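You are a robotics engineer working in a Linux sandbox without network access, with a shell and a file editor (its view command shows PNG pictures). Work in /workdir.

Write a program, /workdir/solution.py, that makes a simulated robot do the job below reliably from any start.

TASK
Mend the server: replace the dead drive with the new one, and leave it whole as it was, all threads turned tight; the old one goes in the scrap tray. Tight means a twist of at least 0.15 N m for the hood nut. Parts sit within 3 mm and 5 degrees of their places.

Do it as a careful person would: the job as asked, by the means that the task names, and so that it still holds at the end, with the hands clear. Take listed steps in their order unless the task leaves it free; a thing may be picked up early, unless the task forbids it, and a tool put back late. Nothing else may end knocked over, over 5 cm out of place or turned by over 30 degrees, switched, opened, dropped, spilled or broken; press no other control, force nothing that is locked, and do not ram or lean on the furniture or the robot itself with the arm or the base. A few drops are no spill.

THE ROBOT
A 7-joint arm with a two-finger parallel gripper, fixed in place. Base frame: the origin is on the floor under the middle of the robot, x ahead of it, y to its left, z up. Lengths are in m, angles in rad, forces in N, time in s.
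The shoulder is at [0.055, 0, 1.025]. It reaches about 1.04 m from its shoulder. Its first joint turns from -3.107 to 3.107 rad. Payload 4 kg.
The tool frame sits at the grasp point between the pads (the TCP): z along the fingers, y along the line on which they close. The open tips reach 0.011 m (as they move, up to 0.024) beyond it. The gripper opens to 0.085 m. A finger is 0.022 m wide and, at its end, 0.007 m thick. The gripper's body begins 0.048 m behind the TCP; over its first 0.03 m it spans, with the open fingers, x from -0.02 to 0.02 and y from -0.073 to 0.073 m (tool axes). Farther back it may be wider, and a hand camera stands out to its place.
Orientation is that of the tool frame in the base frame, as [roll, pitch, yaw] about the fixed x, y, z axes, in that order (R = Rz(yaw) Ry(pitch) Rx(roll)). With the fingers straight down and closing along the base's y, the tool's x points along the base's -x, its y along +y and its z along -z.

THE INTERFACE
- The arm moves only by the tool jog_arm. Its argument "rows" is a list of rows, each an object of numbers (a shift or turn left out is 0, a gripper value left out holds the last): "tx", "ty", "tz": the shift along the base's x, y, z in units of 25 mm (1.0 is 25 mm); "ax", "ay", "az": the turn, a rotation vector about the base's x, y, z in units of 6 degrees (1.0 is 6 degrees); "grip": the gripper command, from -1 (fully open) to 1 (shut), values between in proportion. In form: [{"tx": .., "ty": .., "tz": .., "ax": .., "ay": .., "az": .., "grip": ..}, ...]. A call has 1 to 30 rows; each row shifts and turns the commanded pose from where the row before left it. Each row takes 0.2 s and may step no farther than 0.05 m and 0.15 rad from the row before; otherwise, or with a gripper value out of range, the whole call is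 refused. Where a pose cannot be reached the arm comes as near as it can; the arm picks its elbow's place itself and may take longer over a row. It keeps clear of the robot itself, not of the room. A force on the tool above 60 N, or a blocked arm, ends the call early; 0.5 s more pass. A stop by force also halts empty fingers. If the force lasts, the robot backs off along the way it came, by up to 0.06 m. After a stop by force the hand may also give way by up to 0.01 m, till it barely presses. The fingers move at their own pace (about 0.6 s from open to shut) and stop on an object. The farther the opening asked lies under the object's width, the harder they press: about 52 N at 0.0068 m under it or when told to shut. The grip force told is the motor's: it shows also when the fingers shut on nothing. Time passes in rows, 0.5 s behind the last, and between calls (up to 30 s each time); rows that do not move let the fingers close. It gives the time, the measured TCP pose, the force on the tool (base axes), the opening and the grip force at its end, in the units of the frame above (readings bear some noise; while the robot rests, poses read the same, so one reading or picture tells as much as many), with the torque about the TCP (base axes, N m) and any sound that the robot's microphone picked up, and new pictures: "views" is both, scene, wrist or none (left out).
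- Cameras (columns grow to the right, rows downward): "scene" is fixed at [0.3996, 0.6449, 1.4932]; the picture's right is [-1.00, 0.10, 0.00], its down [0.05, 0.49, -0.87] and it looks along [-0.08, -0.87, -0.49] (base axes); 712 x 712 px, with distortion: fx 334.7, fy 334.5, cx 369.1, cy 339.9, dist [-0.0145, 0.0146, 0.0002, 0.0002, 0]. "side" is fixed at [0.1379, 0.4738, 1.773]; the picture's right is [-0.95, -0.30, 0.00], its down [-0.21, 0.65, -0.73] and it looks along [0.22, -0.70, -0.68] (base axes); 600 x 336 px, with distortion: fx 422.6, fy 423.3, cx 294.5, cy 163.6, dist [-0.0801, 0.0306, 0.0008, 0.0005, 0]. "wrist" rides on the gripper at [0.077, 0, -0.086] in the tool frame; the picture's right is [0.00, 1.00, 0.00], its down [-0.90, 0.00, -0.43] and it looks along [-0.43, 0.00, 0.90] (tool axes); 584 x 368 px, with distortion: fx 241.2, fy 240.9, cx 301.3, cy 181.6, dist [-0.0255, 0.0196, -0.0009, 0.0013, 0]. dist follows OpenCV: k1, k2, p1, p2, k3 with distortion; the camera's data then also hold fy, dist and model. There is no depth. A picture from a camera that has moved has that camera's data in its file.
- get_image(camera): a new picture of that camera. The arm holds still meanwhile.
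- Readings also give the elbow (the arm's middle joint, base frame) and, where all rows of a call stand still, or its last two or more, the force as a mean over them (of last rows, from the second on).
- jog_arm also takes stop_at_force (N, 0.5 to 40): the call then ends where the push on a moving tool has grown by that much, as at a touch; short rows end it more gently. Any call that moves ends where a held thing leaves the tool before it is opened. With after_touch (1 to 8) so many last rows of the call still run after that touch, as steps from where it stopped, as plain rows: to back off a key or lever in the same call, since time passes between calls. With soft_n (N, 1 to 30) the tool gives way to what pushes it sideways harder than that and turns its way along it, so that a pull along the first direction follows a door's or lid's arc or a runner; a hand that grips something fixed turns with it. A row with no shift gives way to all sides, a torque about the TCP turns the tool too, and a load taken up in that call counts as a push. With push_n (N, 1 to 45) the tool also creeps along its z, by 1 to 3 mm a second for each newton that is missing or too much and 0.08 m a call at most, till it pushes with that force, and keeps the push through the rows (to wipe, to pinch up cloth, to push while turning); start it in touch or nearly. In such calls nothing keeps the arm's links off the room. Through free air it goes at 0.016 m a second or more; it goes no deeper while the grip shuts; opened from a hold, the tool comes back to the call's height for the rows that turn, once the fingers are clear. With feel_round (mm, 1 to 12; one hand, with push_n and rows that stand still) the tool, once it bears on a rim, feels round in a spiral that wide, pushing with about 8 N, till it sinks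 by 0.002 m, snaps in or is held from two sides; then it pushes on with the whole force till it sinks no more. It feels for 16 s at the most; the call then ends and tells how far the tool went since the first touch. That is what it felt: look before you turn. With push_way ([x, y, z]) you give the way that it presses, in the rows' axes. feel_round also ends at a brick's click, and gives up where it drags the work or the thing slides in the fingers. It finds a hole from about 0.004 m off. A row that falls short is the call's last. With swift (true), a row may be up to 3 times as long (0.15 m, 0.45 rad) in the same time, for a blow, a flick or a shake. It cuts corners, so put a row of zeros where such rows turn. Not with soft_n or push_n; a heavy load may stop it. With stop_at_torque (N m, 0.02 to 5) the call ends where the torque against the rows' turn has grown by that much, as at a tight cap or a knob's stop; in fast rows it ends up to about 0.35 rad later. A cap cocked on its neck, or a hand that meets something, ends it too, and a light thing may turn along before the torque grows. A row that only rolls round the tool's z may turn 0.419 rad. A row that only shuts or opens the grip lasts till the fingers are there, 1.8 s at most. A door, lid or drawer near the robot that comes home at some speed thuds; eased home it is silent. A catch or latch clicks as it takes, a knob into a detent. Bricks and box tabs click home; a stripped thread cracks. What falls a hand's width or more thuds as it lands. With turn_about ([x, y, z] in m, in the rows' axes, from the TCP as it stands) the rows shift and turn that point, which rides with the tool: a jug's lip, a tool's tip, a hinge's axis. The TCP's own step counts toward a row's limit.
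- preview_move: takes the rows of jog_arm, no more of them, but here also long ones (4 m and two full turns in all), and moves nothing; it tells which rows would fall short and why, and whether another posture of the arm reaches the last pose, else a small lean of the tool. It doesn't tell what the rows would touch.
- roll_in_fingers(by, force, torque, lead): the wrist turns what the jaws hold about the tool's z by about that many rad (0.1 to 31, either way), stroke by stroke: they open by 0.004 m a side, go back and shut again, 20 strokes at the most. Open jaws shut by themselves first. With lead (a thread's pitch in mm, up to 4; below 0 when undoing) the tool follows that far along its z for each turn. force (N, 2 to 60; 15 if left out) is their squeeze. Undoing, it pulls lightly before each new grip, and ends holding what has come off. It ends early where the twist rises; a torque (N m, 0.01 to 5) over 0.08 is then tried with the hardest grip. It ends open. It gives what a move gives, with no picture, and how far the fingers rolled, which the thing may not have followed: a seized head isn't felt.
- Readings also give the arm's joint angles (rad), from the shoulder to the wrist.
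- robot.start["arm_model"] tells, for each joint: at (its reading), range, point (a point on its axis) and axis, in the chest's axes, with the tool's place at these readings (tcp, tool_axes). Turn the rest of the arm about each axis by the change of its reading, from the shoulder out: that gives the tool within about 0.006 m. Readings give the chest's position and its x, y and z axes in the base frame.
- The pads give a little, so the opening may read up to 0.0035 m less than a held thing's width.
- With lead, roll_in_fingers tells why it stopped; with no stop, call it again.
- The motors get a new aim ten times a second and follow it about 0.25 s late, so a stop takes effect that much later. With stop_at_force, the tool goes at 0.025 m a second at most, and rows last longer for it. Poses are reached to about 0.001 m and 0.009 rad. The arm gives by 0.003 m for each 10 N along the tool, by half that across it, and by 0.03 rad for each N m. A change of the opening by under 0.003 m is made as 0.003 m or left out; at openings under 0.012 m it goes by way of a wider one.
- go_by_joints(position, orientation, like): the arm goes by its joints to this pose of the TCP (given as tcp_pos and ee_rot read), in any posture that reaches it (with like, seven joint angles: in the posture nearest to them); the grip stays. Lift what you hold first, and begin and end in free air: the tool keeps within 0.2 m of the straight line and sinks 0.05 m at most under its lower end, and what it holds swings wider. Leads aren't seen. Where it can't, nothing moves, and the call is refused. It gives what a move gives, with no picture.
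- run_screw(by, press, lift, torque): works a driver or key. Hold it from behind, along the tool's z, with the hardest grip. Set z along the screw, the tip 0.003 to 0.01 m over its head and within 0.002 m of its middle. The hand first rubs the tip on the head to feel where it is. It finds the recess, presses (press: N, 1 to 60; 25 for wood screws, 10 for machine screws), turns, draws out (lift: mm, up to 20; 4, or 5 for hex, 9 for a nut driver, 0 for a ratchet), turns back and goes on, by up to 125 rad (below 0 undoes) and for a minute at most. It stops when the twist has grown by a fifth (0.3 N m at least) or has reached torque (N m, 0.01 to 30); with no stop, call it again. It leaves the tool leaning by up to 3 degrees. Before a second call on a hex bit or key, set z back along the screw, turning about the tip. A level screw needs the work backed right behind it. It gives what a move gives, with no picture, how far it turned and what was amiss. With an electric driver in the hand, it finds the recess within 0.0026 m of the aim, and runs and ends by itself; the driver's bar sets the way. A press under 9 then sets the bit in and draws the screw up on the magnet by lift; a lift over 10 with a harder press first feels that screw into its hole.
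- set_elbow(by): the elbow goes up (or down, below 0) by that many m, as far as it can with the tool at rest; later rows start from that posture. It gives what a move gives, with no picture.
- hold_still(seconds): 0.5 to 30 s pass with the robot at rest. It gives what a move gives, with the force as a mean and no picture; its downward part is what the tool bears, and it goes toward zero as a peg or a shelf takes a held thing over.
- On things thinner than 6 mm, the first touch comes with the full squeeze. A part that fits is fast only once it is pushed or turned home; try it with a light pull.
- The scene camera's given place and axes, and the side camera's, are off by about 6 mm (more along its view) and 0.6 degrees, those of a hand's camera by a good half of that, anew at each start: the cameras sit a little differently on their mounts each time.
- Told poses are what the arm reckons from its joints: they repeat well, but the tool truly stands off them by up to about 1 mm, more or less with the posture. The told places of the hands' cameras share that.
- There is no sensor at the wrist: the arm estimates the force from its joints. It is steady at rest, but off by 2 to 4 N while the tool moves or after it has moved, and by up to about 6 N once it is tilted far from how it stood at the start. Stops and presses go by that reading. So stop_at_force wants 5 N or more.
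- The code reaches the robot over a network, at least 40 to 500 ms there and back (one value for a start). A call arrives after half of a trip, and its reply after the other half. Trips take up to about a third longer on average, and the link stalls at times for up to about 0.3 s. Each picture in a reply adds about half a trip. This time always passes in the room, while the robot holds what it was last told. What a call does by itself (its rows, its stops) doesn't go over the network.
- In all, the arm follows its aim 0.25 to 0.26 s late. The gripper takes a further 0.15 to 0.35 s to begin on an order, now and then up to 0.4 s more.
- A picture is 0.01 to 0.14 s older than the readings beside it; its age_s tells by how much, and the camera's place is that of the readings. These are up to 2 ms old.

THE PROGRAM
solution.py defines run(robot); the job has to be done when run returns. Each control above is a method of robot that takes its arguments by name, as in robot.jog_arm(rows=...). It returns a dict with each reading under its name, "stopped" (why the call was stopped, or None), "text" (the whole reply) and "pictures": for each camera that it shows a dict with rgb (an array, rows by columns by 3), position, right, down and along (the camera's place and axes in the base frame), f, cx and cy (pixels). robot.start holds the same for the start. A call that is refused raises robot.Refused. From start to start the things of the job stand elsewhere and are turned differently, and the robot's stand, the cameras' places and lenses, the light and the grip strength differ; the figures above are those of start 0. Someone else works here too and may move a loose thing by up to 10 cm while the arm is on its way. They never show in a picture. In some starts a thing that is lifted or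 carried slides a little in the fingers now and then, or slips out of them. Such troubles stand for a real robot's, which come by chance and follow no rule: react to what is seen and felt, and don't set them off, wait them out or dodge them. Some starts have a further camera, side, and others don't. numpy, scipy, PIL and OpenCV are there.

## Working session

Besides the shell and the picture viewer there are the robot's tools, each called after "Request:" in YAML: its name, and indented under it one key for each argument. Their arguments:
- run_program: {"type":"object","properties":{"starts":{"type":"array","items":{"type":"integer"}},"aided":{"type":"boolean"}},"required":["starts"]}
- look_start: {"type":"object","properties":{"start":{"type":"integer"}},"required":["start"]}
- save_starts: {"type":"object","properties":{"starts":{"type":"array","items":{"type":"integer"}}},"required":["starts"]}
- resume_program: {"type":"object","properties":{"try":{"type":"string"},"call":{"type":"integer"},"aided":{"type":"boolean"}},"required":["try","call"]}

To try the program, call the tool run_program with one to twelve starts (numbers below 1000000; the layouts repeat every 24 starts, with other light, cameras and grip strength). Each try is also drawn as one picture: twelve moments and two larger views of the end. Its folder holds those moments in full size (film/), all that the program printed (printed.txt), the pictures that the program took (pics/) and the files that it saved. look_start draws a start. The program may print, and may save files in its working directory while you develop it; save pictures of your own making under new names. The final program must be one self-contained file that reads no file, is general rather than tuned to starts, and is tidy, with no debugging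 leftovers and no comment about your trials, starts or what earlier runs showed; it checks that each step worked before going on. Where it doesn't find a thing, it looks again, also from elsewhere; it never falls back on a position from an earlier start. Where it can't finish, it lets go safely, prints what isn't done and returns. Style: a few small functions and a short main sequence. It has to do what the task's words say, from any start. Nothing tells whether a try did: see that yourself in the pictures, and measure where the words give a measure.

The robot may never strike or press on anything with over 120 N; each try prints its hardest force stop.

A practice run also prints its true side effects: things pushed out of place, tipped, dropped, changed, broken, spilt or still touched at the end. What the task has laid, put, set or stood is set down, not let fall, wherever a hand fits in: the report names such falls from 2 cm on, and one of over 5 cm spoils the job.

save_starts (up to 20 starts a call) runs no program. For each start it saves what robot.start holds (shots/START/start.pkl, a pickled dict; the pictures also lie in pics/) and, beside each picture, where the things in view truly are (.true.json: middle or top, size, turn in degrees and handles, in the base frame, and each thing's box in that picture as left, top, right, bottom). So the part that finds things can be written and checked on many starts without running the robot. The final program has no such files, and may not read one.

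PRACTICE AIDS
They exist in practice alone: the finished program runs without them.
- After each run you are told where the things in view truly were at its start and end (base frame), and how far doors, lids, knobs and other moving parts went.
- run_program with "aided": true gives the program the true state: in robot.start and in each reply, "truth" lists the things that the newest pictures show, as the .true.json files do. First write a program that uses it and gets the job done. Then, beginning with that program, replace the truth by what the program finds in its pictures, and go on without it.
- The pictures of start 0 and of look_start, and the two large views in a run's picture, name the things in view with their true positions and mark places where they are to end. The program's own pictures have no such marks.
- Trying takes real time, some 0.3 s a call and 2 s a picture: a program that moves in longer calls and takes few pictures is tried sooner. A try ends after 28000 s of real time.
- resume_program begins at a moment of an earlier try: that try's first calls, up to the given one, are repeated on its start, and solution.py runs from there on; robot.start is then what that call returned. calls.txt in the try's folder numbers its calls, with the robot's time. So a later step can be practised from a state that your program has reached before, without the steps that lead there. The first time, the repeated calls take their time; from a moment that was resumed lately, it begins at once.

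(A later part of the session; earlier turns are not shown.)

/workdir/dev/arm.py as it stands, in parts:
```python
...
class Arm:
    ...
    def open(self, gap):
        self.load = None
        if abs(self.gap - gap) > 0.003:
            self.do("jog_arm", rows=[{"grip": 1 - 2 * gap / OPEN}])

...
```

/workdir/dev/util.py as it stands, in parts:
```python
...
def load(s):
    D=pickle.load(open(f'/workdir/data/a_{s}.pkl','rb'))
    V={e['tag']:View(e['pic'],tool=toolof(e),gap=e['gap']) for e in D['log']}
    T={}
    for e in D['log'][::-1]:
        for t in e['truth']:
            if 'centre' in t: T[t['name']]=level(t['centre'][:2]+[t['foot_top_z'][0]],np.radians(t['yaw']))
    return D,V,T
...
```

```bash
cd /workdir; cat dev/job.py
```

```text
# ---------------------------------------------------------------- the bench

HEADROOM = 0.16  # above the bench, over all that is worked on
FLAT = (0.004, 0.004, 0, 0, 0, 0.05)
IN_FINGERS = (0.004, 0.001, 0.004, 0.01, 0.08, 0.01)


class BenchMap:
    """Where the bench top is bare."""

    CELL = 0.005

    def __init__(self, views, z, tint):
        x, y = np.mgrid[-1:1:self.CELL, -1:1:self.CELL]
        self.points, self.tint = np.dstack([x, y, np.full(x.shape, z)]), tint
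        self.bare = np.any([np.logical_and(*self.seen(view)) for view in views], axis=0)

    def seen(self, view):
        pixels = view.project(self.points)
        return view.sees(pixels), view.sample(is_bench(view, self.tint).astype(np.uint8), pixels) > 0

    def under(self, pose, half_x, half_y):
        return (np.abs(apply(np.linalg.inv(pose), self.points)[..., :2]) < (half_x, half_y)).all(axis=2)

    def check(self, view, pose):
        """Strike out what a new picture shows to be taken round a pose."""
        visible, bare = self.seen(view)
        self.bare &= bare | ~visible | ~self.under(pose, 0.05, 0.05)

    def room(self, places):
        """How far each place lies from the nearest thing or edge; below zero within one."""
        bare = ndimage.median_filter(self.bare, 3)
        distance = ndimage.distance_transform_edt(bare) - ndimage.distance_transform_edt(~bare)
        cells = (np.moveaxis(np.asarray(places)[..., :2], -1, 0) + 1) / self.CELL
        return ndimage.map_coordinates(distance, cells, order=1, mode="nearest") * self.CELL

    def spots(self, pose, outline, margin):
        """Poses on the bench, turned like `pose`, whose outline has room; the nearest first."""
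        places = self.points[self.bare][::3]
        room = self.room(places[:, None] + outline @ pose[:3, :3].T).min(axis=1)
        cost = np.linalg.norm(places[:, :2] - pose[:2, 3], axis=1) + 10 * np.maximum(margin - room, 0)
        return (level(places[i], yaw_of(pose)) for i in np.argsort(cost) if room[i] > margin / 2)


def outline(half_x, half_y):
    return np.array([(x, y, 0) for x in np.linspace(-half_x, half_x, 9) for y in np.linspace(-half_y, half_y, 7)])


def turned_like(pose, other):
    """The pose of a part that looks alike both ways round, taken the way nearer to `other`."""
    return pose if np.cos(yaw_of(pose) - yaw_of(other)) > 0 else pose @ frame(turn=(0, 0, np.pi))


class Job:
    """The robot at the bench, with what it knows of the things there."""

    def __init__(self, robot):
        self.arm = Arm(robot)
        self.bench = 0.75
        self.tint = self.map = self.server = self.home = self.hood = self.bay = None
        self.drive = None
        self.nuts = []

    # ---- looking

    def go(self, target):
        self.arm.travel(target, self.bench + HEADROOM + self.arm.depth())

    def look_from(self, tool):
        if self.arm.load is None:
            self.arm.open(OPEN)
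        self.go(self.arm.leaned(tool))
        return self.arm.look()

    def overview(self, bearing, radius=0.5):
        return self.arm.unpolar((bearing, radius, self.bench + 0.43, 0, -0.35, 0))

    def overviews(self):
        return [self.overview(self.arm.bearing(self.server) + turn) for turn in (0, 0.55, -0.55)]

    def above(self, pose):
        """The tool pose that has the camera straight over a thing."""
        place = (*pose[:2, 3], self.bench + 0.3 + self.arm.depth())
        return hand(place, self.arm.bearing(pose), 0.35) @ frame(-self.arm.eye)

    def find(self, name, spot, near=None, least=0.7):
        """Look for a thing where it was, then all over the bench, and prove it from straight above."""
        for tool in ([] if near is None else [self.above(near)]) + self.overviews():
            fits = sorted(spot(self.look_from(tool)), key=lambda fit: -fit[1])
            for rough, share in fits[:3]:
                if share > least and apart(self.above(rough), tool) < 0.03:
                    return rough
                if share > 0.3 and apart(rough, self.server) < 0.7:
                    pose, share = best(spot(self.look_from(self.above(rough))))
                    if share > least:
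                        return pose
        raise Setback(f"the {name} is not to be seen")

    def find_server(self):
        hood = self.find("server", lambda view: spot_hoods(view, self.bench + CASE_HEIGHT), self.server)
        self.server = turned_like(shifted(hood, z=-CASE_HEIGHT), self.server)

    def find_case(self):
        case = self.find("open case", lambda view: spot_cases(view, self.bench), self.server, 0.6)
        self.server = turned_like(case, self.server)

    def map_bench(self):
        self.map = BenchMap([self.look_from(tool) for tool in self.overviews()], self.bench, self.tint)
        self.map.bare &= ~self.map.under(self.server, 0.08, 0.05)

    def line_up(self, pose, edges, grip, back):
        """Bring the hand to `back` short of its grip on a part, by what the camera shows. Gives the part's pose."""
        self.go(backed(pose @ grip, back))
        for _ in range(3):
            seen, share = fit_edges([self.arm.look()], edges, pose, FLAT)
            if share < 0.45:
                raise Setback("a part is no longer where it was seen")
            change, pose = apart(seen, pose), seen
            self.arm.settle(backed(pose @ grip, back))
            if change < 0.0015:
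                break
        return pose

    def check_load(self, edges):
        """See how the held part lies in the fingers now."""
        view = self.arm.look(past_load=False)
        pose = view.tool @ self.arm.load
        in_tool = np.hstack([apply(self.arm.load, edges[:, :3]), edges[:, 3:] @ self.arm.load[:3, :3].T])
        moved, share = best(fit_edges([view], in_tool, view.tool @ frame((0, 0, z), (0, tilt, 0)), IN_FINGERS)
                            for z in (0, 0.005) for tilt in (0, -0.08, 0.08))
        if share > 0.5:
            self.arm.load = np.linalg.inv(view.tool) @ moved @ self.arm.load
        return share > 0.5

    # ---- handling

    def handier(self, pose, grips):
        return min(grips, key=lambda grip: self.arm.spin(pose @ grip))

    def roomiest(self, pose, grips):
        """The grip that keeps fingers, knuckles and camera farthest from other things."""
        hand_points = [(0.09, 0, -0.08), (0, -0.05, -0.04), (0, 0.05, -0.04), (0, -0.03, 0), (0, 0.03, 0)]
        grips = [grip for grip in grips if self.arm.spin(pose @ grip) < 2.2]
        room = np.minimum(self.map.room([apply(pose @ grip, hand_points) for grip in grips]), 0.04).sum(axis=1)
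        return grips[np.argmax(room - [0.003 * self.arm.spin(pose @ grip) for grip in grips])]

    def take(self, pose, edges, grip, back, shape, width):
        """Line up over a part, go down round it and grasp it. Gives the pose that it had."""
        pose = self.line_up(pose, edges, grip, back)
        self.arm.glide(pose @ grip, 0.003, 8)
        self.arm.settle(pose @ grip)
        self.arm.grasp(pose, shape, width)
        return pose

    def lift(self, by, force=15):
        self.arm.glide(shifted(self.arm.tool, z=by), 0.003, force)

    def let_go(self, gap):
        """Open the fingers and draw them back. Gives the pose in which the part was left."""
        pose = self.arm.tool @ self.arm.load
        self.arm.open(gap)
        self.arm.move(backed(self.arm.tool, 0.04), 0.008)
        return pose

    def lower(self, pose, over=0.012):
        """Lower the held part from `over` a pose till it bears on something. Gives how high it stopped."""
        self.arm.settle(self.arm.placing(shifted(pose, z=over)))
        for _ in range(2):
            met = self.arm.touch(over + 0.008)
            over = (self.arm.tool @ self.arm.load)[2, 3] - pose[2, 3]
            if not met:
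                raise Setback("nothing was felt under the part")
            if over < 0.002:
                break
        return over

    def seat(self, pose, over, slack):
        """Put the held part home; where it lands on an edge, try a little to each side."""
        offsets = [(0, 0)] + [(r * np.cos(a), r * np.sin(a)) for r in (0.0012, 0.0024) for a in np.arange(6) * np.pi / 3]
        for x, y in offsets:
            high = self.lower(pose @ frame((x, y, 0)), over)
            if high < slack:
                return
            over = high + 0.004
            self.arm.move(shifted(self.arm.tool, z=0.004))
        raise Setback("the part doesn't go home")

    def park(self, near, half_size, margin, gap):
        """Set the held part down on bare bench, close to the pose `near`. Gives where it stands."""
        for _ in range(4):
            spot = self.free_spot(near, half_size, margin)
            self.go(self.arm.placing(shifted(spot, z=HEADROOM)))
            self.map.check(self.arm.look(), spot)
            if self.map.room(apply(spot, outline(*half_size))).min() > margin / 2:
                break
        self.go(self.arm.placing(shifted(spot, z=0.015)))
        if self.lower(spot) > 0.008:
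            raise Setback("the place for the part is taken")
        pose = self.let_go(gap)
        self.map.bare &= ~self.map.under(pose, *half_size)
        return level((*pose[:2, 3], self.bench), yaw_of(pose))

    def free_spot(self, near, half_size, margin):
        for spot in self.map.spots(near, outline(*half_size), margin):
            if 0.3 < self.arm.polar(spot @ DOWN)[1] < 0.64:
                return spot
        raise Setback("there is no room on the bench")

    # ---- getting to know the place

    def bearings(self):
        """Where to look first: toward the orange tray in the fixed cameras' pictures, then round the hand."""
        start = self.arm.bearing(self.arm.tool)
        for name, picture in self.arm.robot.start["pictures"].items():
            view = View(picture)
            for patch in blobs(is_orange(view), 100)[:2] if name != "wrist" else []:
                place = frame(view.on_plane([patch.mean(axis=0)], self.bench)[0])
                if apart(place, frame(self.arm.shoulder)) < 1 and abs(self.arm.bearing(place) - start) < 1.8:
                    yield self.arm.bearing(place)
        yield from np.clip(start + np.array([0, -0.6, 0.6, -1.2, 1.2]), -2.8, 2.8)

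    def spot_server(self, view):
        """A hood at any height that stands out from a coloured ground, as its likeness on the leaflet doesn't."""
        fits = [fit for z in np.arange(0.62, 0.95, 0.025) for fit in spot_hoods(view, z, 0.03) if fit[1] > 0.7]
        return best((hood, share) for hood, share in fits if np.linalg.norm(
            tint_round(view, hood, (0.12, 0.15, 0.2)) - tint_round(view, shifted(hood, z=HOOD_HEIGHT), (0.035,))) > 0.08)

    def survey(self):
        for bearing in self.bearings():
            hood, _ = self.spot_server(self.look_from(self.overview(bearing, 0.45)))
            if hood is None:
                continue
            view = self.look_from(self.overview(self.arm.bearing(hood)))
            hood, _ = self.spot_server(view)
            if hood is not None:
                facing = level((0, 0, 0), self.arm.bearing(hood) - np.pi / 2)
                self.server = turned_like(shifted(hood, z=-CASE_HEIGHT), facing)
                self.bench, self.tint = self.server[2, 3], tint_round(view, self.server, (0.15, 0.2, 0.25, 0.3))
                return
        raise Setback("the server is not to be seen")

    def feel_bench(self):
        """Take the bench's height with the finger tips."""
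        self.map_bench()
        spot = self.free_spot(self.server, (0.04, 0.04), 0.04)
        grip = self.roomiest(spot, [hand((0, 0, 0.05), heading) for heading in np.arange(12) * np.pi / 6])
        self.arm.open(HALF_OPEN)
        self.go(spot @ grip)
        heights = []
        while len(heights) < 2 or abs(heights[-1] - heights[-2]) > 0.001:
            if len(heights) > 5 or not self.arm.touch(0.06, pace=0.001 if heights else 0.003):
                raise Setback("the bench was not felt")
            heights.append(self.arm.tool[2, 3] - tip_reach(self.arm.gap))
            self.arm.move(shifted(self.arm.tool, z=0.008))
        self.bench = self.server[2, 3] = heights[-1]

    def calibrate(self):
        """Find how the hand's camera truly sits, from pictures of the hood all round."""
        self.find_server()
        stands = [(0, 0, 0.13, 0), (-0.01, 0, 0.06, 0), (-0.05, -0.02, 0.06, 1), (0, -0.02, 0.13, 1),
                  (0.05, -0.02, 0.06, 1), (0.01, 0, 0.06, 2), (0, 0, 0.13, 2)]
        views = [self.look_from(self.server @ hand((x, y, HOOD_TOP + z), quarter * np.pi / 2))
                 for x, y, z, quarter in stands]
        server, share = fit_edges(views, SERVER_EDGES, self.server, (0.01, 0.01, 0, 0, 0, 0.05),
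                                  (16, 12, 8, 5, 3, 2, 2, 2), (0.004, 0.004, 0.004, 0.008, 0.008, 0.008))
        if share < 0.75:
            raise Setback("the pictures of the hood don't agree")
        self.server, self.arm.mount = server, views[0].mount

    # ---- the server as a whole

    def within_reach(self, server):
        places = [(x, 0, HOOD_TOP + 0.06) for x in STUDS] + [(x, 0, HEADROOM + 0.095) for x in BAYS]
        return all(self.arm.reaches(server @ hand(place)) for place in places)

    def carry_server(self, target):
        """Take the shut server by the ends of its handle, just off the bench, to another place."""
        grips = (hand((0, 0, HOOD_TOP + 0.0255 + 0.006 * lean), np.pi / 2, lean) for lean in np.arange(0, 0.8, 0.05))
        grip = next((grip for grip in grips if all(self.arm.reaches(shifted(pose @ grip, z=0.04))
                                                   for pose in (self.server, target))), None)
        if grip is None:
            raise Setback("the server is out of reach")
        self.arm.open(0.062)
        self.server = self.take(self.server, SERVER_EDGES, grip, 0.035, SERVER_SHAPE, 0.04)
        self.lift(0.012, 40)
        self.arm.glide(shifted(self.arm.tool, *(target[:2, 3] - self.server[:2, 3])))
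        self.arm.move(shifted(self.arm.tool, z=-0.012), 0.002)
        self.let_go(0.062)
        self.server = target

    def bring_server_near(self):
        self.find_server()
        if self.within_reach(self.server):
            return
        self.home = self.server if self.home is None else self.home
        self.map_bench()
        self.map.bare |= self.map.under(self.server, 0.087, 0.057)
        spots = self.map.spots(self.server, outline(0.08, 0.05), 0.012)
        target = next((spot for spot in spots if self.within_reach(spot @ frame((0, 0.006, 0)))), None)
        if target is None:
            raise Setback("there is no room for the server within reach")
        self.carry_server(target)
        self.find_server()
        if not self.within_reach(self.server):
            raise Setback("the server is still out of reach")

    def put_server_back(self):
        self.find_server()
        if self.home is not None and apart(self.server, self.home) > 0.01:
            self.carry_server(self.home)
            self.find_server()
            if apart(self.server, self.home) > 0.01:
                raise Setback("the server isn't back in its place")

    # ---- the nuts

    def over_stud(self, stud):
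        """Line the half open fingers up over a stud. Gives the grip of a nut that is home there."""
        self.arm.open(HALF_OPEN)
        grip = hand((stud, 0, HOOD_TOP + 0.0255), np.pi / 2)
        self.server = self.line_up(self.server, SERVER_EDGES, grip, 0.035)
        return self.server @ grip

    def nut_height(self, stud):
        """How high a nut stands over the hood on this stud; None if there is none."""
        view, seat = self.arm.look(), self.server @ frame((stud, 0, HOOD_TOP))
        nut, share = best(fit_edges([view], nut_edges(eye_in(view, seat)), shifted(seat, z=z),
                                    (0.0002, 0.0002, 0.003, 0, 0, 0), (4, 3, 2)) for z in (0, 0.003, 0.006))
        return nut[2, 3] - seat[2, 3] if share > 0.4 else None

    def upright(self, grip):
        """The grip's place, with the fingers straight down and spun as they are now."""
        return hand(grip[:3, 3], yaw_of(self.arm.tool))

    def take_nut_off(self, stud):
        self.find_server()
        self.map_bench()
        grip = self.over_stud(stud)
        if self.nut_height(stud) is None:
            return
        self.arm.glide(grip, 0.003, 8)
        for _ in range(7):
            self.arm.settle(self.upright(grip))
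            reply = self.arm.do("roll_in_fingers", by=-12.0, lead=-NUT_PITCH, force=25)
            grip[2, 3] = self.arm.tool[2, 3]
            if "come off" in (reply["stopped"] or ""):
                break
        else:
            raise Setback("the nut doesn't come off")
        self.arm.grasp(self.arm.tool @ np.linalg.inv(hand((0, 0, 0.0255))), NUT_SHAPE, NUT_WIDTH)
        self.lift(0.02, 8)
        near = self.server @ frame((stud, -0.15, 0))
        self.nuts.append(self.park(level(near[:3, 3], self.arm.bearing(near) + np.pi / 2), (0.012, 0.012), 0.055, HALF_OPEN))

    def fetch_nut(self):
        def loose(view):
            return (fit for fit in spot_nuts(view, self.bench) if on_bench(view, fit[0], 0.022, self.tint))

        nut = self.find("loose nut", loose, self.nuts.pop() if self.nuts else None)
        self.map_bench()
        grip = self.roomiest(nut, [hand((0, 0, 0.0255), heading) for heading in np.arange(12) * np.pi / 6])
        self.arm.open(HALF_OPEN)
        self.take(nut, nut_edges(apply(backed(grip, 0.03), self.arm.eye)), grip, 0.03, NUT_SHAPE, NUT_WIDTH)
        self.arm.load = frame(self.arm.load[:3, 3] * (1, 0, 1)) @ DOWN
        self.lift(0.02)

    def put_nut_on(self, stud):
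        self.find_server()
        grip = self.over_stud(stud)
        if self.nut_height(stud) is None:
            self.fetch_nut()
            self.server = self.line_up(self.server, SERVER_EDGES, hand((stud, 0, HOOD_TOP + 0.0255), np.pi / 2), 0.035)
            self.check_load(nut_edges(apply(np.linalg.inv(self.arm.load), self.arm.eye)))
            self.seat(self.server @ level((stud, 0, HOOD_TOP + 0.005), np.pi / 2), 0.012, 0.0025)
            self.arm.load = None
        else:
            self.arm.glide(grip, 0.003, 8)
        grip = self.server @ hand((stud, 0, HOOD_TOP + 0.0255))
        for _ in range(7):
            reply = self.arm.do("roll_in_fingers", by=12.0, lead=NUT_PITCH, force=15, torque=0.25)
            self.arm.settle(self.upright(grip))
            if "torque asked" in (reply["stopped"] or ""):
                break
        else:
            raise Setback("the nut doesn't get tight")
        self.arm.open(HALF_OPEN)
        self.arm.move(backed(self.arm.tool, 0.035))
        self.over_stud(stud)
        height = self.nut_height(stud)
        if height is None or height > 0.0015:
            raise Setback("the nut isn't down on the hood")

    # ---- the hood

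    def take_hood(self, hood):
        grip = self.handier(hood, [hand((0, 0, HOOD_HEIGHT + 0.0255), heading) for heading in (0, np.pi)])
        self.arm.open(0.04)
        return self.take(hood, HOOD_EDGES, grip, 0.035, HOOD_SHAPE, 0.014)

    def take_hood_off(self):
        self.find_server()
        self.map_bench()
        self.hood = self.take_hood(shifted(self.server, z=CASE_HEIGHT))
        self.lift(STUD_TOP - CASE_HEIGHT + 0.01, 12)
        self.hood = self.park(self.server, (0.08, 0.05), 0.04, 0.04)

    def put_hood_on(self):
        self.find_case()
        grip = hand((0, 0, HOOD_TOP + 0.0255), 0)
        self.server = self.line_up(self.server, CASE_EDGES, self.handier(self.server, [grip, level((0, 0, 0), np.pi) @ grip]), 0.04)
        self.hood = turned_like(self.find("hood", lambda view: spot_hoods(view, self.bench), self.hood), self.hood)
        self.take_hood(self.hood)
        self.lift(0.02)
        seat = shifted(self.server, z=CASE_HEIGHT)
        self.go(self.arm.placing(shifted(self.server, z=HEADROOM)))
        self.check_load(HOOD_EDGES)
        self.seat(seat, STUD_TOP - CASE_HEIGHT + 0.005, 0.002)
        self.let_go(0.04)
        self.find_server()

    # ---- the drives

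    def bay_shares(self, view, mask):
        """For each bay, how much of a drive's shoulders there the mask covers."""
        shoulders = np.array([(x, y, BAY_FLOOR + DRIVE_BODY) for x in (-0.003, 0, 0.003) for y in (-0.031, -0.027, 0.027, 0.031)])
        return [view.sample(mask.astype(np.float32), view.project(apply(self.server, shoulders + (x, 0, 0)))).mean() for x in BAYS]

    def bay_pose(self):
        return self.server @ frame((self.bay, 0, BAY_FLOOR))

    def bay_grip(self):
        return self.handier(self.server, [hand((self.bay, 0, BAY_FLOOR + 0.093), heading) for heading in (0, np.pi)])

    def scrap_dead_drive(self):
        tray = self.find("scrap tray", lambda view: spot_trays(view, self.bench), least=0.85)
        self.find_case()
        view = self.look_from(self.above(self.server))
        red = self.bay_shares(view, is_red(view))
        if max(red) < 0.3:
            raise Setback("no dead drive is to be seen")
        self.bay = BAYS[np.argmax(red)]
        self.server = self.take(self.server, CASE_EDGES, self.bay_grip(), 0.06, DRIVE_SHAPE, DRIVE_WIDTH)
        self.arm.load = self.arm.load @ frame((self.bay, 0, BAY_FLOOR))
        self.arm.move(shifted(self.arm.tool, z=0.02), 0.001)
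        self.arm.settle(self.arm.placing(shifted(self.bay_pose(), z=0.03)))
        self.lift(HEADROOM - BAY_FLOOR - 0.03)
        tray = self.find("scrap tray", lambda view: spot_trays(view, self.bench), tray, 0.85)
        self.lay_in(tray)

    def lay_in(self, tray):
        """Lay the held drive flat: set its foot down at a slant, then let it swing down between the pads."""
        arm = self.arm
        quarter = min(range(4), key=lambda each: abs(wrap(yaw_of(tray) + each * np.pi / 2 - arm.bearing(tray))))
        foot = tray @ level((0, 0, TRAY_FLOOR + 0.0075), quarter * np.pi / 2) @ frame((0.055, 0, 0))

        def tool(slant, lean):
            return foot @ hand((-0.093 * np.sin(slant), 0, 0.093 * np.cos(slant)), 0, lean)

        self.go(shifted(tool(0.9, 0.9), z=0.015))
        if not arm.touch(0.025):
            raise Setback("the tray's floor was not felt")
        for slant in np.linspace(1.0, 1.4, 5):
            if arm.move(tool(slant, 0.9 - 0.7 * (slant - 0.9)), 0.002, stop_at_force=20):
                break
        self.let_go(OPEN)

    def take_new_drive(self):
        def standing(view):
            return spot_standing_drives(view, is_green(view, self.tint), self.bench + HOLDER_FLOOR)

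        self.drive = turned_like(self.find("new drive", standing, self.drive), self.server)
        grips = [hand((0, 0, 0.093), quarter * np.pi / 2, lean) for lean in np.arange(0, 0.8, 0.15)
                 for quarter in ((0, 2, 1, 3) if lean else (0, 2))]
        grips.sort(key=lambda grip: round(tilt_of(grip @ DOWN), 2) + 0.01 * self.arm.spin(self.drive @ grip))
        for grip in grips:
            tool = self.drive @ grip
            if self.arm.spin(tool) < 2.4 and self.arm.reaches(backed(tool, 0.06)) and self.arm.reaches(shifted(tool, z=0.04)):
                width = DRIVE_WIDTH if abs(grip[1, 1]) > 0.5 else DRIVE_THICKNESS
                self.arm.open(min(OPEN, width + 0.03))
                self.take(self.drive, DRIVE_EDGES, grip, 0.06, DRIVE_SHAPE, width)
                self.lift(0.035)
                return tilt_of(grip @ DOWN) < 0.05
        raise Setback("the new drive is out of reach")

    def fit_new_drive(self):
        self.map_bench()
        while not self.take_new_drive():
            self.drive = self.park(self.drive, (0.008, 0.036), 0.05, min(OPEN, self.arm.load_width + 0.03))
        self.find_case()
        over = HEADROOM - BAY_FLOOR
        self.go(self.arm.placing(shifted(self.bay_pose(), z=over)))
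        self.check_load(np.vstack([TAB_EDGES, face_edges(apply(np.linalg.inv(self.arm.load), self.arm.eye))]))
        self.seat(self.bay_pose(), over, 0.006)
        reply = self.arm.do("jog_arm", rows=[{"tz": 0.0}] * 25, push_n=45)
        if "snap" not in reply["text"]:
            raise Setback("the new drive didn't snap in")
        self.arm.move(self.arm.placing(self.bay_pose()))
        self.let_go(OPEN)


def on_bench(view, pose, radius, tint):
    """Whether the bench shows round most of a small thing."""
    pixels = view.project(apply(pose, circle(radius, 0)[:, :3]))
    return view.sample(is_bench(view, tint).astype(np.float32), pixels).mean() > 0.4


def run(robot):
    job = Job(robot)
    steps = [("find the server", job.survey),
             ("feel the bench", job.feel_bench),
             ("check the hand's camera", job.calibrate),
             ("bring the server within reach", job.bring_server_near),
             ("take the first nut off", lambda: job.take_nut_off(STUDS[0])),
             ("take the second nut off", lambda: job.take_nut_off(STUDS[1])),
             ("take the hood off", job.take_hood_off),
             ("put the dead drive in the scrap tray", job.scrap_dead_drive),
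             ("fit the new drive", job.fit_new_drive),
             ("put the hood on", job.put_hood_on),
             ("screw the first nut tight", lambda: job.put_nut_on(STUDS[0])),
             ("screw the second nut tight", lambda: job.put_nut_on(STUDS[1])),
             ("put the server back in its place", job.put_server_back)]
    for name, step in steps:
        try:
            step()
        except Setback as setback:
            print(f"Could not {name}: {setback}.")
            return
    print("The server is mended.")
```

```bash
cd /workdir; cat dev/wrap.py dev/p.py dev/util.py; ls runs/011_start0; tail -30 runs/011_start0/log.txt | cut -c1-220; nproc; free -g
```

```text
# ======== development wrapper (not part of the final program)
import pickle, traceback, os, time as _time
_LOG = None
_STATE = dict(depth=0, n=0, truth={}, quiet=0)


def _fmt(x):
    if isinstance(x, np.ndarray) and x.shape == (4, 4):
        return f"<{x[0,3]:.4f},{x[1,3]:.4f},{x[2,3]:.4f} y{np.degrees(yaw_of(x)):.1f} t{min(tilt_of(x), np.pi - tilt_of(x)):.3f}>"
    if isinstance(x, np.ndarray):
        return str(np.round(x, 4).tolist()) if x.size < 8 else f"[{x.shape}]"
    if isinstance(x, (float, np.floating)):
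        return f"{x:.4f}"
    if isinstance(x, (tuple, list)):
        return "(" + ",".join(map(_fmt, x[:6])) + ")"
    if isinstance(x, (str, int, bool, np.bool_)) or x is None:
        return str(x)
    return "_"


def _say(*a):
    if _LOG:
        print("  " * _STATE["depth"] + " ".join(map(str, a)), file=_LOG, flush=True)


class _Proxy:
    def __init__(self, robot, replay=None, upto=0):
        self._robot, self.record = robot, []
        self.replay, self.upto, self.dir = None, upto, replay
        self.Refused = robot.Refused if robot else RuntimeError
        if replay:
            self.replay = pickle.load(open(f"{replay}/rec.pkl", "rb"))
            self.start = self._unpack(self.replay[0][2])
        else:
            self.start = robot.start
        self.record.append(("start", {}, self._pack(self.start)))
        self._truth(self.start)

    def _pack(self, r):
        r = dict(r)
        r["pictures"] = {k: {**p, "rgb": cv2.imencode(".png", p["rgb"], [cv2.IMWRITE_PNG_COMPRESSION, 1])[1]} for k, p in (r.get("pictures") or {}).items()}
        return r

    def _unpack(self, r):
        r = dict(r)
        r["pictures"] = {k: {**p, "rgb": cv2.imdecode(p["rgb"], 1)} for k, p in r["pictures"].items()}
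        return r

    def _truth(self, r):
        out = []
        nuts = 0
        for t in r.get("truth") or []:
            if "centre" in t:
                key = t["name"]
                if "nut" in key:
                    nuts += 1; key += str(nuts)
                v = (tuple(t["centre"]), t["yaw"], t["tilt"])
                if _STATE["truth"].get(key) != v:
                    _STATE["truth"][key] = v
                    out.append(f"{key} {list(t['centre'])} y{t['yaw']} t{t['tilt']}")
        if out:
            _say("   TRUTH", "; ".join(out))

    def __getattr__(self, name):
        def call(**k):
            n = len(self.record)
            if self.replay and n <= self.upto:
                if n >= len(self.replay) or self.replay[n][0] != name:
                    raise SystemError(f"replay differs at {n}: {name}")
                r = self._unpack(self.replay[n][2])
            else:
                if self._robot is None:
                    raise SystemExit("end of replay")
                r = getattr(self._robot, name)(**k)
            self.record.append((name, k, self._pack(r)))
            _STATE["n"] = n
            opts = " ".join(f"{a}={b}" for a, b in k.items() if a != "rows")
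            if "rows" in k:
                rows = k["rows"]
                opts = (f"grip={rows[0]['grip']:.2f} " if "grip" in rows[0] else f"x{len(rows)} ") + opts
            if "tcp_pos" in r:
                skip = ("chest", "elbow", "joint", "mean force", "stops so", "t:", "tcp_pos", "ee_rot", "ft_force", "wrist_torque", "finger_gap", "grip_force")
                rest = " | ".join(l for l in r["text"].split("\n") if l.strip() and not l.startswith(skip))
                _say(f"#{n} t{r['t']:.0f} {name} {opts} p{list(r['tcp_pos'])} F{list(r['ft_force'])} M{list(r['wrist_torque'])} gap {r['finger_gap']} gf {r['grip_force']} q7 {r['joint angles'][6]}", rest[:330])
            else:
                _say(f"#{n} {name} {opts}")
            self._truth(r)
            return r
        return call


def _trace(owner, name):
    f = getattr(owner, name)

    def g(self, *a, **k):
        _say(">", name, *map(_fmt, a))
        _STATE["depth"] += 1
        try:
            r = f(self, *a, **k)
        except Setback as e:
            _say("!", name, e)
            raise
        finally:
            _STATE["depth"] -= 1
        if r is not None and _fmt(r) != "_":
            _say("<", name, _fmt(r))
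        return r
    setattr(owner, name, g)


_SKIP = {"go", "look_from", "overview", "overviews", "above", "handier", "upright", "within_reach", "bay_pose", "bay_grip", "bearings"}
for _c in [c for c in list(globals().values()) if isinstance(c, type) and c.__name__ in ("Job", "Lookout", "Handler")]:
    for _n, _f in list(vars(_c).items()):
        if callable(_f) and not _n.startswith("_") and _n not in _SKIP and not isinstance(_f, staticmethod):
            _trace(_c, _n)

_fit, _best = fit_edges, best


def fit_edges(*a, **k):
    r = _fit(*a, **k)
    import sys
    if sys._getframe(1).f_code.co_name in ("line_up", "calibrate", "refit"):
        _say("   fit", _fmt(r), _fmt(np.concatenate([a[0][0].mount[:3, 3], turn_of(a[0][0].mount)])) if len(a[0]) > 1 else "")
    return r


def best(fits):
    r = _best(fits)
    import sys
    if not sys._getframe(1).f_code.co_name.startswith("spot_"):
        _say("   best", _fmt(r))
    return r


_run = run


def run(robot):
    global _LOG
    _LOG = open(globals().get("LOGFILE", "log.txt"), "w")
    proxy = _Proxy(robot, *globals().get("REPLAY", ()))
    try:
        globals().get("MAIN", _run)(proxy)
    except Exception:
        traceback.print_exc(file=_LOG)
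        print(traceback.format_exc()[-600:])
    finally:
        if robot is not None:
            pickle.dump(proxy.record, open("rec.pkl", "wb"))
        _LOG.flush()
import sys,cv2,numpy as np,pickle,glob
# p.py cols scale run:call[:cam][@crop] | file
cols,sc=int(sys.argv[1]),float(sys.argv[2]); T=[]; R={}
for f in sys.argv[3:]:
    crop=None; lab=f
    if '@' in f: f,c=f.split('@'); crop=list(map(int,c.split(',')))
    if ':' in f:
        a=f.split(':'); run=a[0] if '/' in a[0] else 'runs/'+a[0].replace('_','_start')
        if run not in R: R[run]=pickle.load(open(run+'/rec.pkl','rb'))
        im=cv2.imdecode(R[run][int(a[1])][2]['pictures'][a[2] if len(a)>2 else 'wrist']['rgb'],1)[:,:,::-1].copy()
    else: im=cv2.imread(f)
    if crop: im=im[crop[1]:crop[3],crop[0]:crop[2]]
    im=cv2.resize(im,None,fx=sc,fy=sc,interpolation=cv2.INTER_CUBIC if sc>=1 else cv2.INTER_AREA)
    cv2.putText(im,lab.split('@')[0][-28:],(4,14),0,0.45,(0,255,255),1); T.append(im)
h=max(t.shape[0] for t in T); w=max(t.shape[1] for t in T)
T=[np.pad(t,((0,h-t.shape[0]),(0,w-t.shape[1]),(0,0))) for t in T]
while len(T)%cols: T.append(T[0]*0)
cv2.imwrite('/workdir/pics/a.jpg',np.vstack([np.hstack(T[i:i+cols]) for i in range(0,len(T),cols)]),[1,90])
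import pickle,sys
exec(open('/workdir/dev/geo.py').read()); exec(open('/workdir/dev/view.py').read())
def toolof(e):
    T=np.eye(4); T[:3,:3]=Rotation.from_euler('xyz',e['ee_rot']).as_matrix(); T[:3,3]=e['tcp_pos']; return T
def load(s):
    D=pickle.load(open(f'/workdir/data/a_{s}.pkl','rb'))
    V={e['tag']:View(e['pic'],tool=toolof(e),gap=e['gap']) for e in D['log']}
    T={}
    for e in D['log'][::-1]:
        for t in e['truth']:
            if 'centre' in t: T[t['name']]=level(t['centre'][:2]+[t['foot_top_z'][0]],np.radians(t['yaw']))
    return D,V,T
def draw(v,model=None,pose=None,sc=2,mask=True,crop=None):
    im=cv2.resize(v.rgb[:,:,::-1].astype(np.uint8),None,fx=sc,fy=sc,interpolation=cv2.INTER_CUBIC)
    if mask:
        c,_=cv2.findContours(cv2.resize(1-v.clear,None,fx=sc,fy=sc,interpolation=cv2.INTER_NEAREST),0,1); cv2.drawContours(im,c,-1,(0,255,255),1)
    if model is not None:
        P=v.project(apply(pose,model[:,:3]))
        for p in (P+0.5)*sc-0.5: cv2.circle(im,tuple(np.round(p*16).astype(int)),14,(255,0,255),-1,cv2.LINE_AA,4)
    if crop: im=im[crop[1]*sc:crop[3]*sc,crop[0]*sc:crop[2]*sc]
    return im
def grid(T,cols,out='/workdir/pics/a.jpg'):
    h=max(t.shape[0] for t in T); w=max(t.shape[1] for t in T)
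    T=[np.pad(t,((0,h-t.shape[0]),(0,w-t.shape[1]),(0,0))) for t in T]
    while len(T)%cols: T.append(T[0]*0)
    cv2.imwrite(out,np.vstack([np.hstack(T[i:i+cols]) for i in range(0,len(T),cols)]),[1,92])
np.set_printoptions(suppress=True,linewidth=170)
import json,glob
def camtool():
    e=pickle.load(open('/workdir/data/a_4.pkl','rb'))['log']
    M=[np.linalg.inv(toolof(x))@View(x['pic']).told for x in e]
    return np.mean(M,0)
CT=camtool()
def fromfile(f,gap=0.085,mount=np.eye(4)):
    j=json.load(open(f.replace('.png','.json'))); j['rgb']=cv2.imread(f)[:,:,::-1]
    v=View(j); return View(j,mount,v.told@np.linalg.inv(CT),gap)
def rect(v,pose,xs,ys,res=0.00025,axes=(0,1),w=0.0):
    X,Y=np.meshgrid(np.arange(xs[0],xs[1],res),np.arange(ys[1],ys[0],-res))
    P=np.full(X.shape+(3,),w); P[...,axes[0]]=X; P[...,axes[1]]=Y
    im=v.sample(v.rgb,v.project(apply(pose,P)),cv2.INTER_CUBIC)
    im=np.clip(255*(np.clip(im,0,255)/255)**0.7,0,255)[:,:,::-1].astype(np.uint8).copy()
    for x in np.arange(np.ceil(xs[0]*100),xs[1]*100):
        u=int(round((x/100-xs[0])/res)); im[::4,min(u,im.shape[1]-1)]=(0,255,255); cv2.putText(im,str(int(x*10)),(u+1,10),0,0.35,(0,255,255))
    for y in np.arange(np.ceil(ys[0]*100),ys[1]*100):
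        u=int(round((ys[1]-y/100)/res)); im[min(u,im.shape[0]-1),::4]=(0,255,255); cv2.putText(im,str(int(y*10)),(0,u-1),0,0.35,(0,255,255))
    return im
exec(open('/workdir/dev/parts.py').read())
calls.txt
film
film.png
log.txt
pics
printed.txt
rec.pkl
solution.py
       TRUTH server drive [0.47, -0.451, 0.81] y-144.0 t0; server drive [0.451, -0.465, 0.81] y-144.0 t0; server drive [0.412, -0.493, 0.81] y-144.0 t0
    #227 t852 jog_arm x17  p[0.5324, -0.2692, 1.0215] F[-0.6, -0.9, -2.3] M[0.2, -0.1, -0.12] gap 0.072 gf 51.4 q7 -0.002 
       TRUTH server drive [0.47, -0.451, 0.81] y-144.0 t0; server drive [0.451, -0.465, 0.81] y-144.0 t0; server drive [0.412, -0.493, 0.81] y-144.0 t0; dead drive [0.543, -0.275, 0.989] y150.0 t20
    #228 get_image camera=wrist
       TRUTH server drive [0.47, -0.451, 0.81] y-144.0 t0; server drive [0.451, -0.465, 0.81] y-144.0 t0; server drive [0.412, -0.493, 0.81] y-144.0 t0; dead drive [0.544, -0.274, 0.989] y150.0 t20
       best (<0.5712,-0.2880,0.7394 y44.5 t0.000>,0.7464)
    #229 t855 jog_arm x12  p[0.5309, -0.1686, 1.1703] F[-1.1, -0.7, -5.2] M[0.1, -0.39, -0.28] gap 0.072 gf 51.4 q7 -0.014 
       TRUTH server drive [0.47, -0.451, 0.81] y-144.0 t0; server drive [0.451, -0.465, 0.81] y-144.0 t0; server drive [0.412, -0.493, 0.81] y-144.0 t0; dead drive [0.542, -0.172, 1.138] y161.0 t20
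    #230 get_image camera=wrist
       TRUTH server drive [0.47, -0.451, 0.81] y-144.0 t0; server drive [0.451, -0.465, 0.81] y-144.0 t0; server drive [0.412, -0.493, 0.81] y-144.0 t0; dead drive [0.543, -0.172, 1.137] y161.0 t20
    #231 t859 jog_arm x12  p[0.535, -0.2663, 1.0218] F[0.9, 0.3, -2.4] M[-0.07, 0.07, -0.12] gap 0.072 gf 50.9 q7 0.007 
       TRUTH server drive [0.47, -0.451, 0.81] y-144.0 t0; server drive [0.451, -0.465, 0.81] y-144.0 t0; server drive [0.412, -0.493, 0.81] y-144.0 t0; dead drive [0.546, -0.271, 0.989] y151.0 t20
    #232 get_image camera=wrist
       TRUTH server drive [0.47, -0.451, 0.81] y-144.0 t0; server drive [0.451, -0.465, 0.81] y-144.0 t0; server drive [0.412, -0.493, 0.81] y-144.0 t0
       best (<0.5716,-0.2879,0.7394 y44.6 t0.000>,0.7654)
    #233 t866 jog_arm x30  p[0.1399, -0.4945, 1.1642] F[1.7, -1.5, -3.1] M[0.17, 0.18, -0.41] gap 0.072 gf 51.3 q7 0.08 
       TRUTH server drive [0.47, -0.451, 0.81] y-144.0 t0; server drive [0.451, -0.465, 0.81] y-144.0 t0; server drive [0.412, -0.493, 0.81] y-144.0 t0; dead drive [0.143, -0.506, 1.131] y99.0 t20
    #234 t867 jog_arm x4  p[0.1226, -0.4953, 1.1698] F[-0.6, -0.5, -3.3] M[0.03, -0.09, -0.21] gap 0.072 gf 51.5 q7 0.082 
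       TRUTH server drive [0.47, -0.451, 0.81] y-144.0 t0; server drive [0.451, -0.465, 0.81] y-144.0 t0; server drive [0.412, -0.493, 0.81] y-144.0 t0; dead drive [0.125, -0.507, 1.137] y97.0 t20
    #235 get_image camera=wrist
       TRUTH server drive [0.47, -0.451, 0.81] y-144.0 t0; server drive [0.451, -0.465, 0.81] y-144.0 t0; server drive [0.412, -0.493, 0.81] y-144.0 t0; dead drive [0.125, -0.507, 1.137] y98.0 t20
    #236 t874 jog_arm x30  p[0.5263, -0.2803, 1.0255] F[0.5, -1.0, -3.2] M[0.05, -0.01, -0.14] gap 0.072 gf 51.5 q7 0.0 
       TRUTH server drive [0.47, -0.451, 0.81] y-144.0 t0; server drive [0.451, -0.465, 0.81] y-144.0 t0; server drive [0.412, -0.493, 0.81] y-144.0 t0; dead drive [0.537, -0.286, 0.993] y149.0 t20
    #237 t876 jog_arm x3  p[0.5334, -0.2709, 1.022] F[0.5, -2.4, -3.7] M[0.13, 0.06, -0.15] gap 0.072 gf 51.1 q7 -0.009 
       TRUTH server drive [0.47, -0.451, 0.81] y-144.0 t0; server drive [0.451, -0.465, 0.81] y-144.0 t0; server drive [0.412, -0.493, 0.81] y-144.0 t0; dead drive [0.544, -0.276, 0.989] y150.0 t20
    #238 get_image camera=wrist
       TRUTH server drive [0.47, -0.451, 0.81] y-144.0 t0; server drive [0.451, -0.465, 0.81] y-144.0 t0; server drive [0.412, -0.493, 0.81] y-144.0 t0
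       best (<0.5717,-0.2876,0.7394 y44.6 t0.000>,0.7381)
    ! find the scrap tray is not to be seen
  ! scrap_dead_drive the scrap tray is not to be seen
2
               total        used        free      shared  buff/cache   available
Mem:               3           0           3           0           0           3
Swap:              0           0           0
```

```bash
cd /workdir; rm -f pics/a.jpg; python3 dev/p.py 2 1 011_0:228 011_0:230 011_0:235 011_0:0:side; ls shots/14 shots/14/pics; cat runs/011_start14/log.txt | cut -c1-260 | tail -22
```

```text
shots/14:
pics
start.pkl

shots/14/pics:
000_scene.json
000_scene.png
000_scene.true.json
000_side.json
000_side.png
000_side.true.json
000_wrist.json
000_wrist.png
000_wrist.true.json
   TRUTH server case [0.421, 0.535, 0.811] y0.0 t0; server hood [0.421, 0.535, 0.856] y0.0 t0; new drive [0.631, 0.556, 0.801] y0.0 t0; hood nut1 [0.357, 0.535, 0.878] y0.0 t0; hood nut2 [0.485, 0.535, 0.878] y0.0 t0
> survey
  #1 t3 jog_arm x24  p[0.062, 0.4132, 1.1483] F[0.6, -1.3, -0.5] M[0.18, 0.11, -0.02] gap 0.0851 gf 0.0 q7 0.819 out of reach, approached as far as the arm can: row 12 (row 12: the arm would meet the robot's body; short by 0.008 m and 0.07 rad)
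     TRUTH scrap tray [0.181, 0.564, 0.757] y0.0 t0
  #2 get_image camera=wrist
  > spot_server _
  < spot_server (<0.4191,0.5369,0.8175 y0.5 t0.000>,0.9242)
  #3 t6 jog_arm x18  p[0.0651, 0.4145, 1.1493] F[0.0, -0.2, -0.6] M[-0.17, 0.06, 0.09] gap 0.0851 gf 0.0 q7 0.813 out of reach, approached as far as the arm can: row 2 (row 2: the arm would meet the robot's body; short by 0.006 m and 0.035 rad)
  #4 get_image camera=wrist
  > spot_server _
  < spot_server (<0.4196,0.5368,0.8174 y0.6 t0.000>,0.9545)
> feel_bench
  > map_bench
    #5 t9 jog_arm x17  p[0.0692, 0.4154, 1.1492] F[-0.6, -0.5, -0.6] M[0.0, -0.15, 0.12] gap 0.0851 gf 0.0 q7 0.808 out of reach, approached as far as the arm can: row 2 (row 2: the arm would meet the robot's body; short by 0.005 m and 0.035 rad)
    #6 get_image camera=wrist
    #7 t10 jog_arm x11  p[0.0693, 0.4209, 1.1505] F[0.9, 0.0, -0.4] M[0.07, 0.26, 0.09] gap 0.0851 gf 0.0 q7 0.764 stopped in row 4: the arm was blocked (arm near the robot's body); the commanded pose is now the measured one
    ! map_bench the arm was stopped on its way
  ! feel_bench the arm was stopped on its way
```

View /workdir/pics/a.jpg

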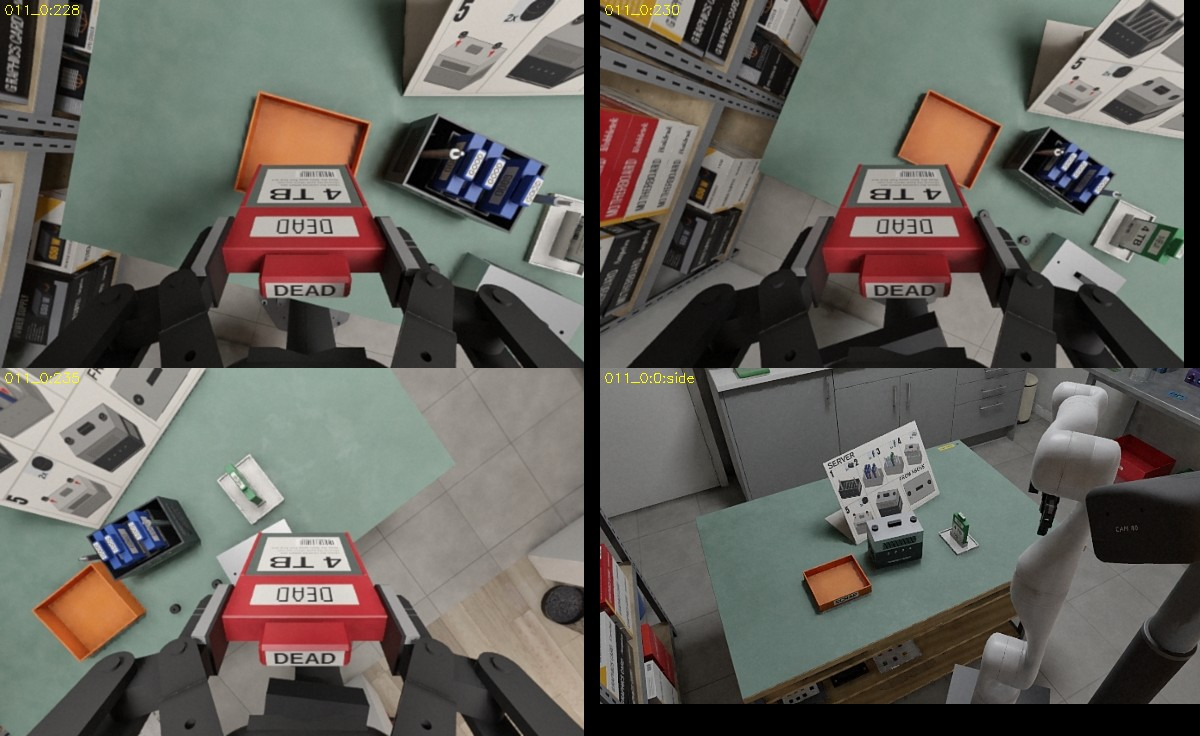

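```bash
cd /workdir; cat > dev/t10.py <<'E'
import pickle,json,glob,numpy as np
for s in range(24):
    st=pickle.load(open(f'shots/{s}/start.pkl','rb'))
    T={}
    for f in glob.glob(f'shots/{s}/pics/*.true.json'):
        j=json.load(open(f))
        for t in (j if isinstance(j,list) else j.get('things',j)):
            if isinstance(t,dict) and 'centre' in t: T[t['name']]=t
    sh=np.array(st['arm_model']['point'][0][:2])+st['chest position'][:2]
    def pol(p): d=np.array(p[:2])-sh; return f"{np.degrees(np.arctan2(d[1],d[0])):5.0f}/{np.hypot(*d):.2f}"
    g=lambda n: pol(T[n]['centre']) if n in T else '     -    '
    print(s,'shz %.3f'%(st['arm_model']['point'][1][2]+st['chest position'][2]),'hand',pol(st['tcp_pos']),'z%.2f'%st['tcp_pos'][2],'q7 %.1f'%st['joint angles'][6],'| tray',g('scrap tray'),'srv',g('server hood'),'yaw',T.get('server hood',{}).get('yaw'),'drv',g('new drive'),'| cams',[(k,np.round(p['position'],2).tolist()) for k,p in st['pictures'].items() if k!='wrist'])
E
python3 dev/t10.py; rm -f pics/a.jpg; python3 dev/p.py 2 1 shots/14/pics/000_scene.png@0,150,712,600 shots/14/pics/000_side.png
```

```text
0 shz 1.025 hand   -95/0.38 z1.09 q7 -1.5 | tray      -     srv   -51/0.61 yaw -144.0 drv   -73/0.63 | cams [('scene', [0.4, 0.64, 1.49]), ('side', [0.14, 0.47, 1.77])]
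1 shz 1.025 hand   -10/0.40 z1.08 q7 -2.8 | tray      -     srv   -61/0.69 yaw -127.0 drv   -78/0.72 | cams [('scene', [0.05, -0.5, 1.49]), ('side', [-0.39, -0.69, 1.85])]
2 shz 1.025 hand   -69/0.43 z1.08 q7 -1.8 | tray      -     srv   -51/0.63 yaw -136.0 drv   -73/0.63 | cams [('scene', [0.4, 0.5, 1.33]), ('side', [0.53, 0.2, 1.49])]
3 shz 1.025 hand   -82/0.36 z1.12 q7 -1.7 | tray      -     srv   -53/0.68 yaw -123.0 drv   -67/0.65 | cams [('scene', [0.05, -0.65, 1.49]), ('side', [-0.14, -0.73, 1.41])]
4 shz 1.025 hand   -42/0.41 z1.09 q7 -2.4 | tray   -59/0.65 srv   -77/0.63 yaw -168.0 drv  -101/0.56 | cams [('scene', [0.22, -0.65, 1.49]), ('side', [-0.27, -0.32, 1.59])]
5 shz 1.025 hand   -69/0.40 z1.09 q7 -1.9 | tray      -     srv   -60/0.69 yaw -124.0 drv   -78/0.72 | cams [('scene', [0.22, -0.5, 1.33]), ('side', [-0.1, -0.5, 1.57])]
6 shz 1.025 hand   -50/0.45 z1.06 q7 -2.3 | tray   -37/0.57 srv   -62/0.56 yaw -135.0 drv   -78/0.67 | cams [('scene', [0.05, -0.5, 1.33]), ('side', [-0.58, -0.53, 1.59])]
7 shz 1.025 hand   -41/0.41 z1.14 q7 -2.3 | tray   -40/0.62 srv   -60/0.70 yaw -124.0 drv   -78/0.72 | cams [('scene', [0.05, -0.65, 1.49]), ('side', [-0.27, -0.75, 1.41])]
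8 shz 1.025 hand   -36/0.45 z1.06 q7 -2.4 | tray   -53/0.64 srv   -72/0.59 yaw 164.0 drv   -97/0.50 | cams [('scene', [0.22, -0.65, 1.49]), ('side', [-0.24, -0.13, 1.45])]
9 shz 1.025 hand   -40/0.41 z1.11 q7 -2.3 | tray   -46/0.64 srv   -68/0.58 yaw -180.0 drv   -91/0.45 | cams [('scene', [0.22, 0.49, 1.33]), ('side', [-0.14, -0.1, 1.5])]
10 shz 1.025 hand   -60/0.34 z1.13 q7 -2.1 | tray      -     srv   -81/0.59 yaw 174.0 drv   -98/0.51 | cams [('scene', [0.22, -0.5, 1.49]), ('side', [-0.33, -0.23, 1.42])]
11 shz 1.025 hand   -68/0.43 z1.06 q7 -1.9 | tray   -58/0.66 srv   -85/0.59 yaw 178.0 drv  -101/0.56 | cams [('scene', [0.05, -0.65, 1.49]), ('side', [0.75, -0.28, 1.48])]
12 shz 1.025 hand   -43/0.41 z1.04 q7 -2.3 | tray   -40/0.62 srv   -58/0.69 yaw -116.0 drv   -78/0.72 | cams [('scene', [0.05, -0.5, 1.49]), ('side', [-0.26, -0.69, 1.37])]
13 shz 1.025 hand  -128/0.41 z1.11 q7 -0.8 | tray      -     srv   -87/0.63 yaw -168.0 drv  -111/0.59 | cams [('scene', [0.22, -0.5, 1.49]), ('side', [0.49, -0.03, 1.48])]
14 shz 1.025 hand   100/0.38 z1.12 q7 1.4 | tray      -     srv    56/0.65 yaw 0.0 drv    44/0.80 | cams [('scene', [0.4, 0.65, 1.49]), ('side', [1.07, 0.01, 1.76])]
15 shz 1.025 hand   -98/0.38 z1.14 q7 -1.4 | tray      -     srv   -59/0.67 yaw -139.0 drv   -80/0.68 | cams [('scene', [0.4, 0.5, 1.49]), ('side', [0.39, 0.04, 1.6])]
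16 shz 1.025 hand   -66/0.43 z1.09 q7 -1.9 | tray      -     srv   -56/0.67 yaw -129.0 drv   -73/0.69 | cams [('scene', [0.4, 0.49, 1.33]), ('side', [-0.12, -0.58, 1.54])]
17 shz 1.025 hand   -37/0.44 z1.08 q7 -2.4 | tray   -53/0.64 srv   -75/0.59 yaw 153.0 drv   -97/0.50 | cams [('scene', [0.05, -0.65, 1.49]), ('side', [0.77, -0.3, 1.52])]
18 shz 1.025 hand   -69/0.46 z1.06 q7 -1.8 | tray   -53/0.64 srv   -76/0.59 yaw 162.0 drv   -97/0.50 | cams [('scene', [0.22, -0.65, 1.49]), ('side', [1.12, -0.01, 1.52])]
19 shz 1.025 hand   -39/0.50 z1.04 q7 -2.3 | tray   -53/0.64 srv   -73/0.58 yaw -178.0 drv   -97/0.50 | cams [('scene', [0.05, -0.65, 1.33]), ('side', [-0.31, -0.06, 1.38])]
20 shz 1.025 hand  -102/0.38 z1.09 q7 -1.3 | tray      -     srv   -77/0.57 yaw -168.0 drv   -97/0.50 | cams [('scene', [0.22, -0.65, 1.49]), ('side', [0.67, -0.09, 1.49])]
21 shz 1.025 hand   -21/0.40 z1.05 q7 -2.5 | tray   -28/0.70 srv   -44/0.70 yaw -133.0 drv   -65/0.70 | cams [('scene', [0.05, -0.5, 1.33]), ('side', [0.76, 0.3, 1.79])]
22 shz 1.025 hand   -20/0.37 z1.14 q7 -2.7 | tray      -     srv   -48/0.66 yaw -145.0 drv   -66/0.65 | cams [('scene', [0.05, -0.5, 1.33]), ('side', [-0.15, -0.73, 1.43])]
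23 shz 1.025 hand   -75/0.44 z1.06 q7 -1.8 | tray      -     srv   -53/0.69 yaw -137.0 drv   -67/0.65 | cams [('scene', [0.4, 0.5, 1.49]), ('side', [0.68, 0.15, 1.48])]
```

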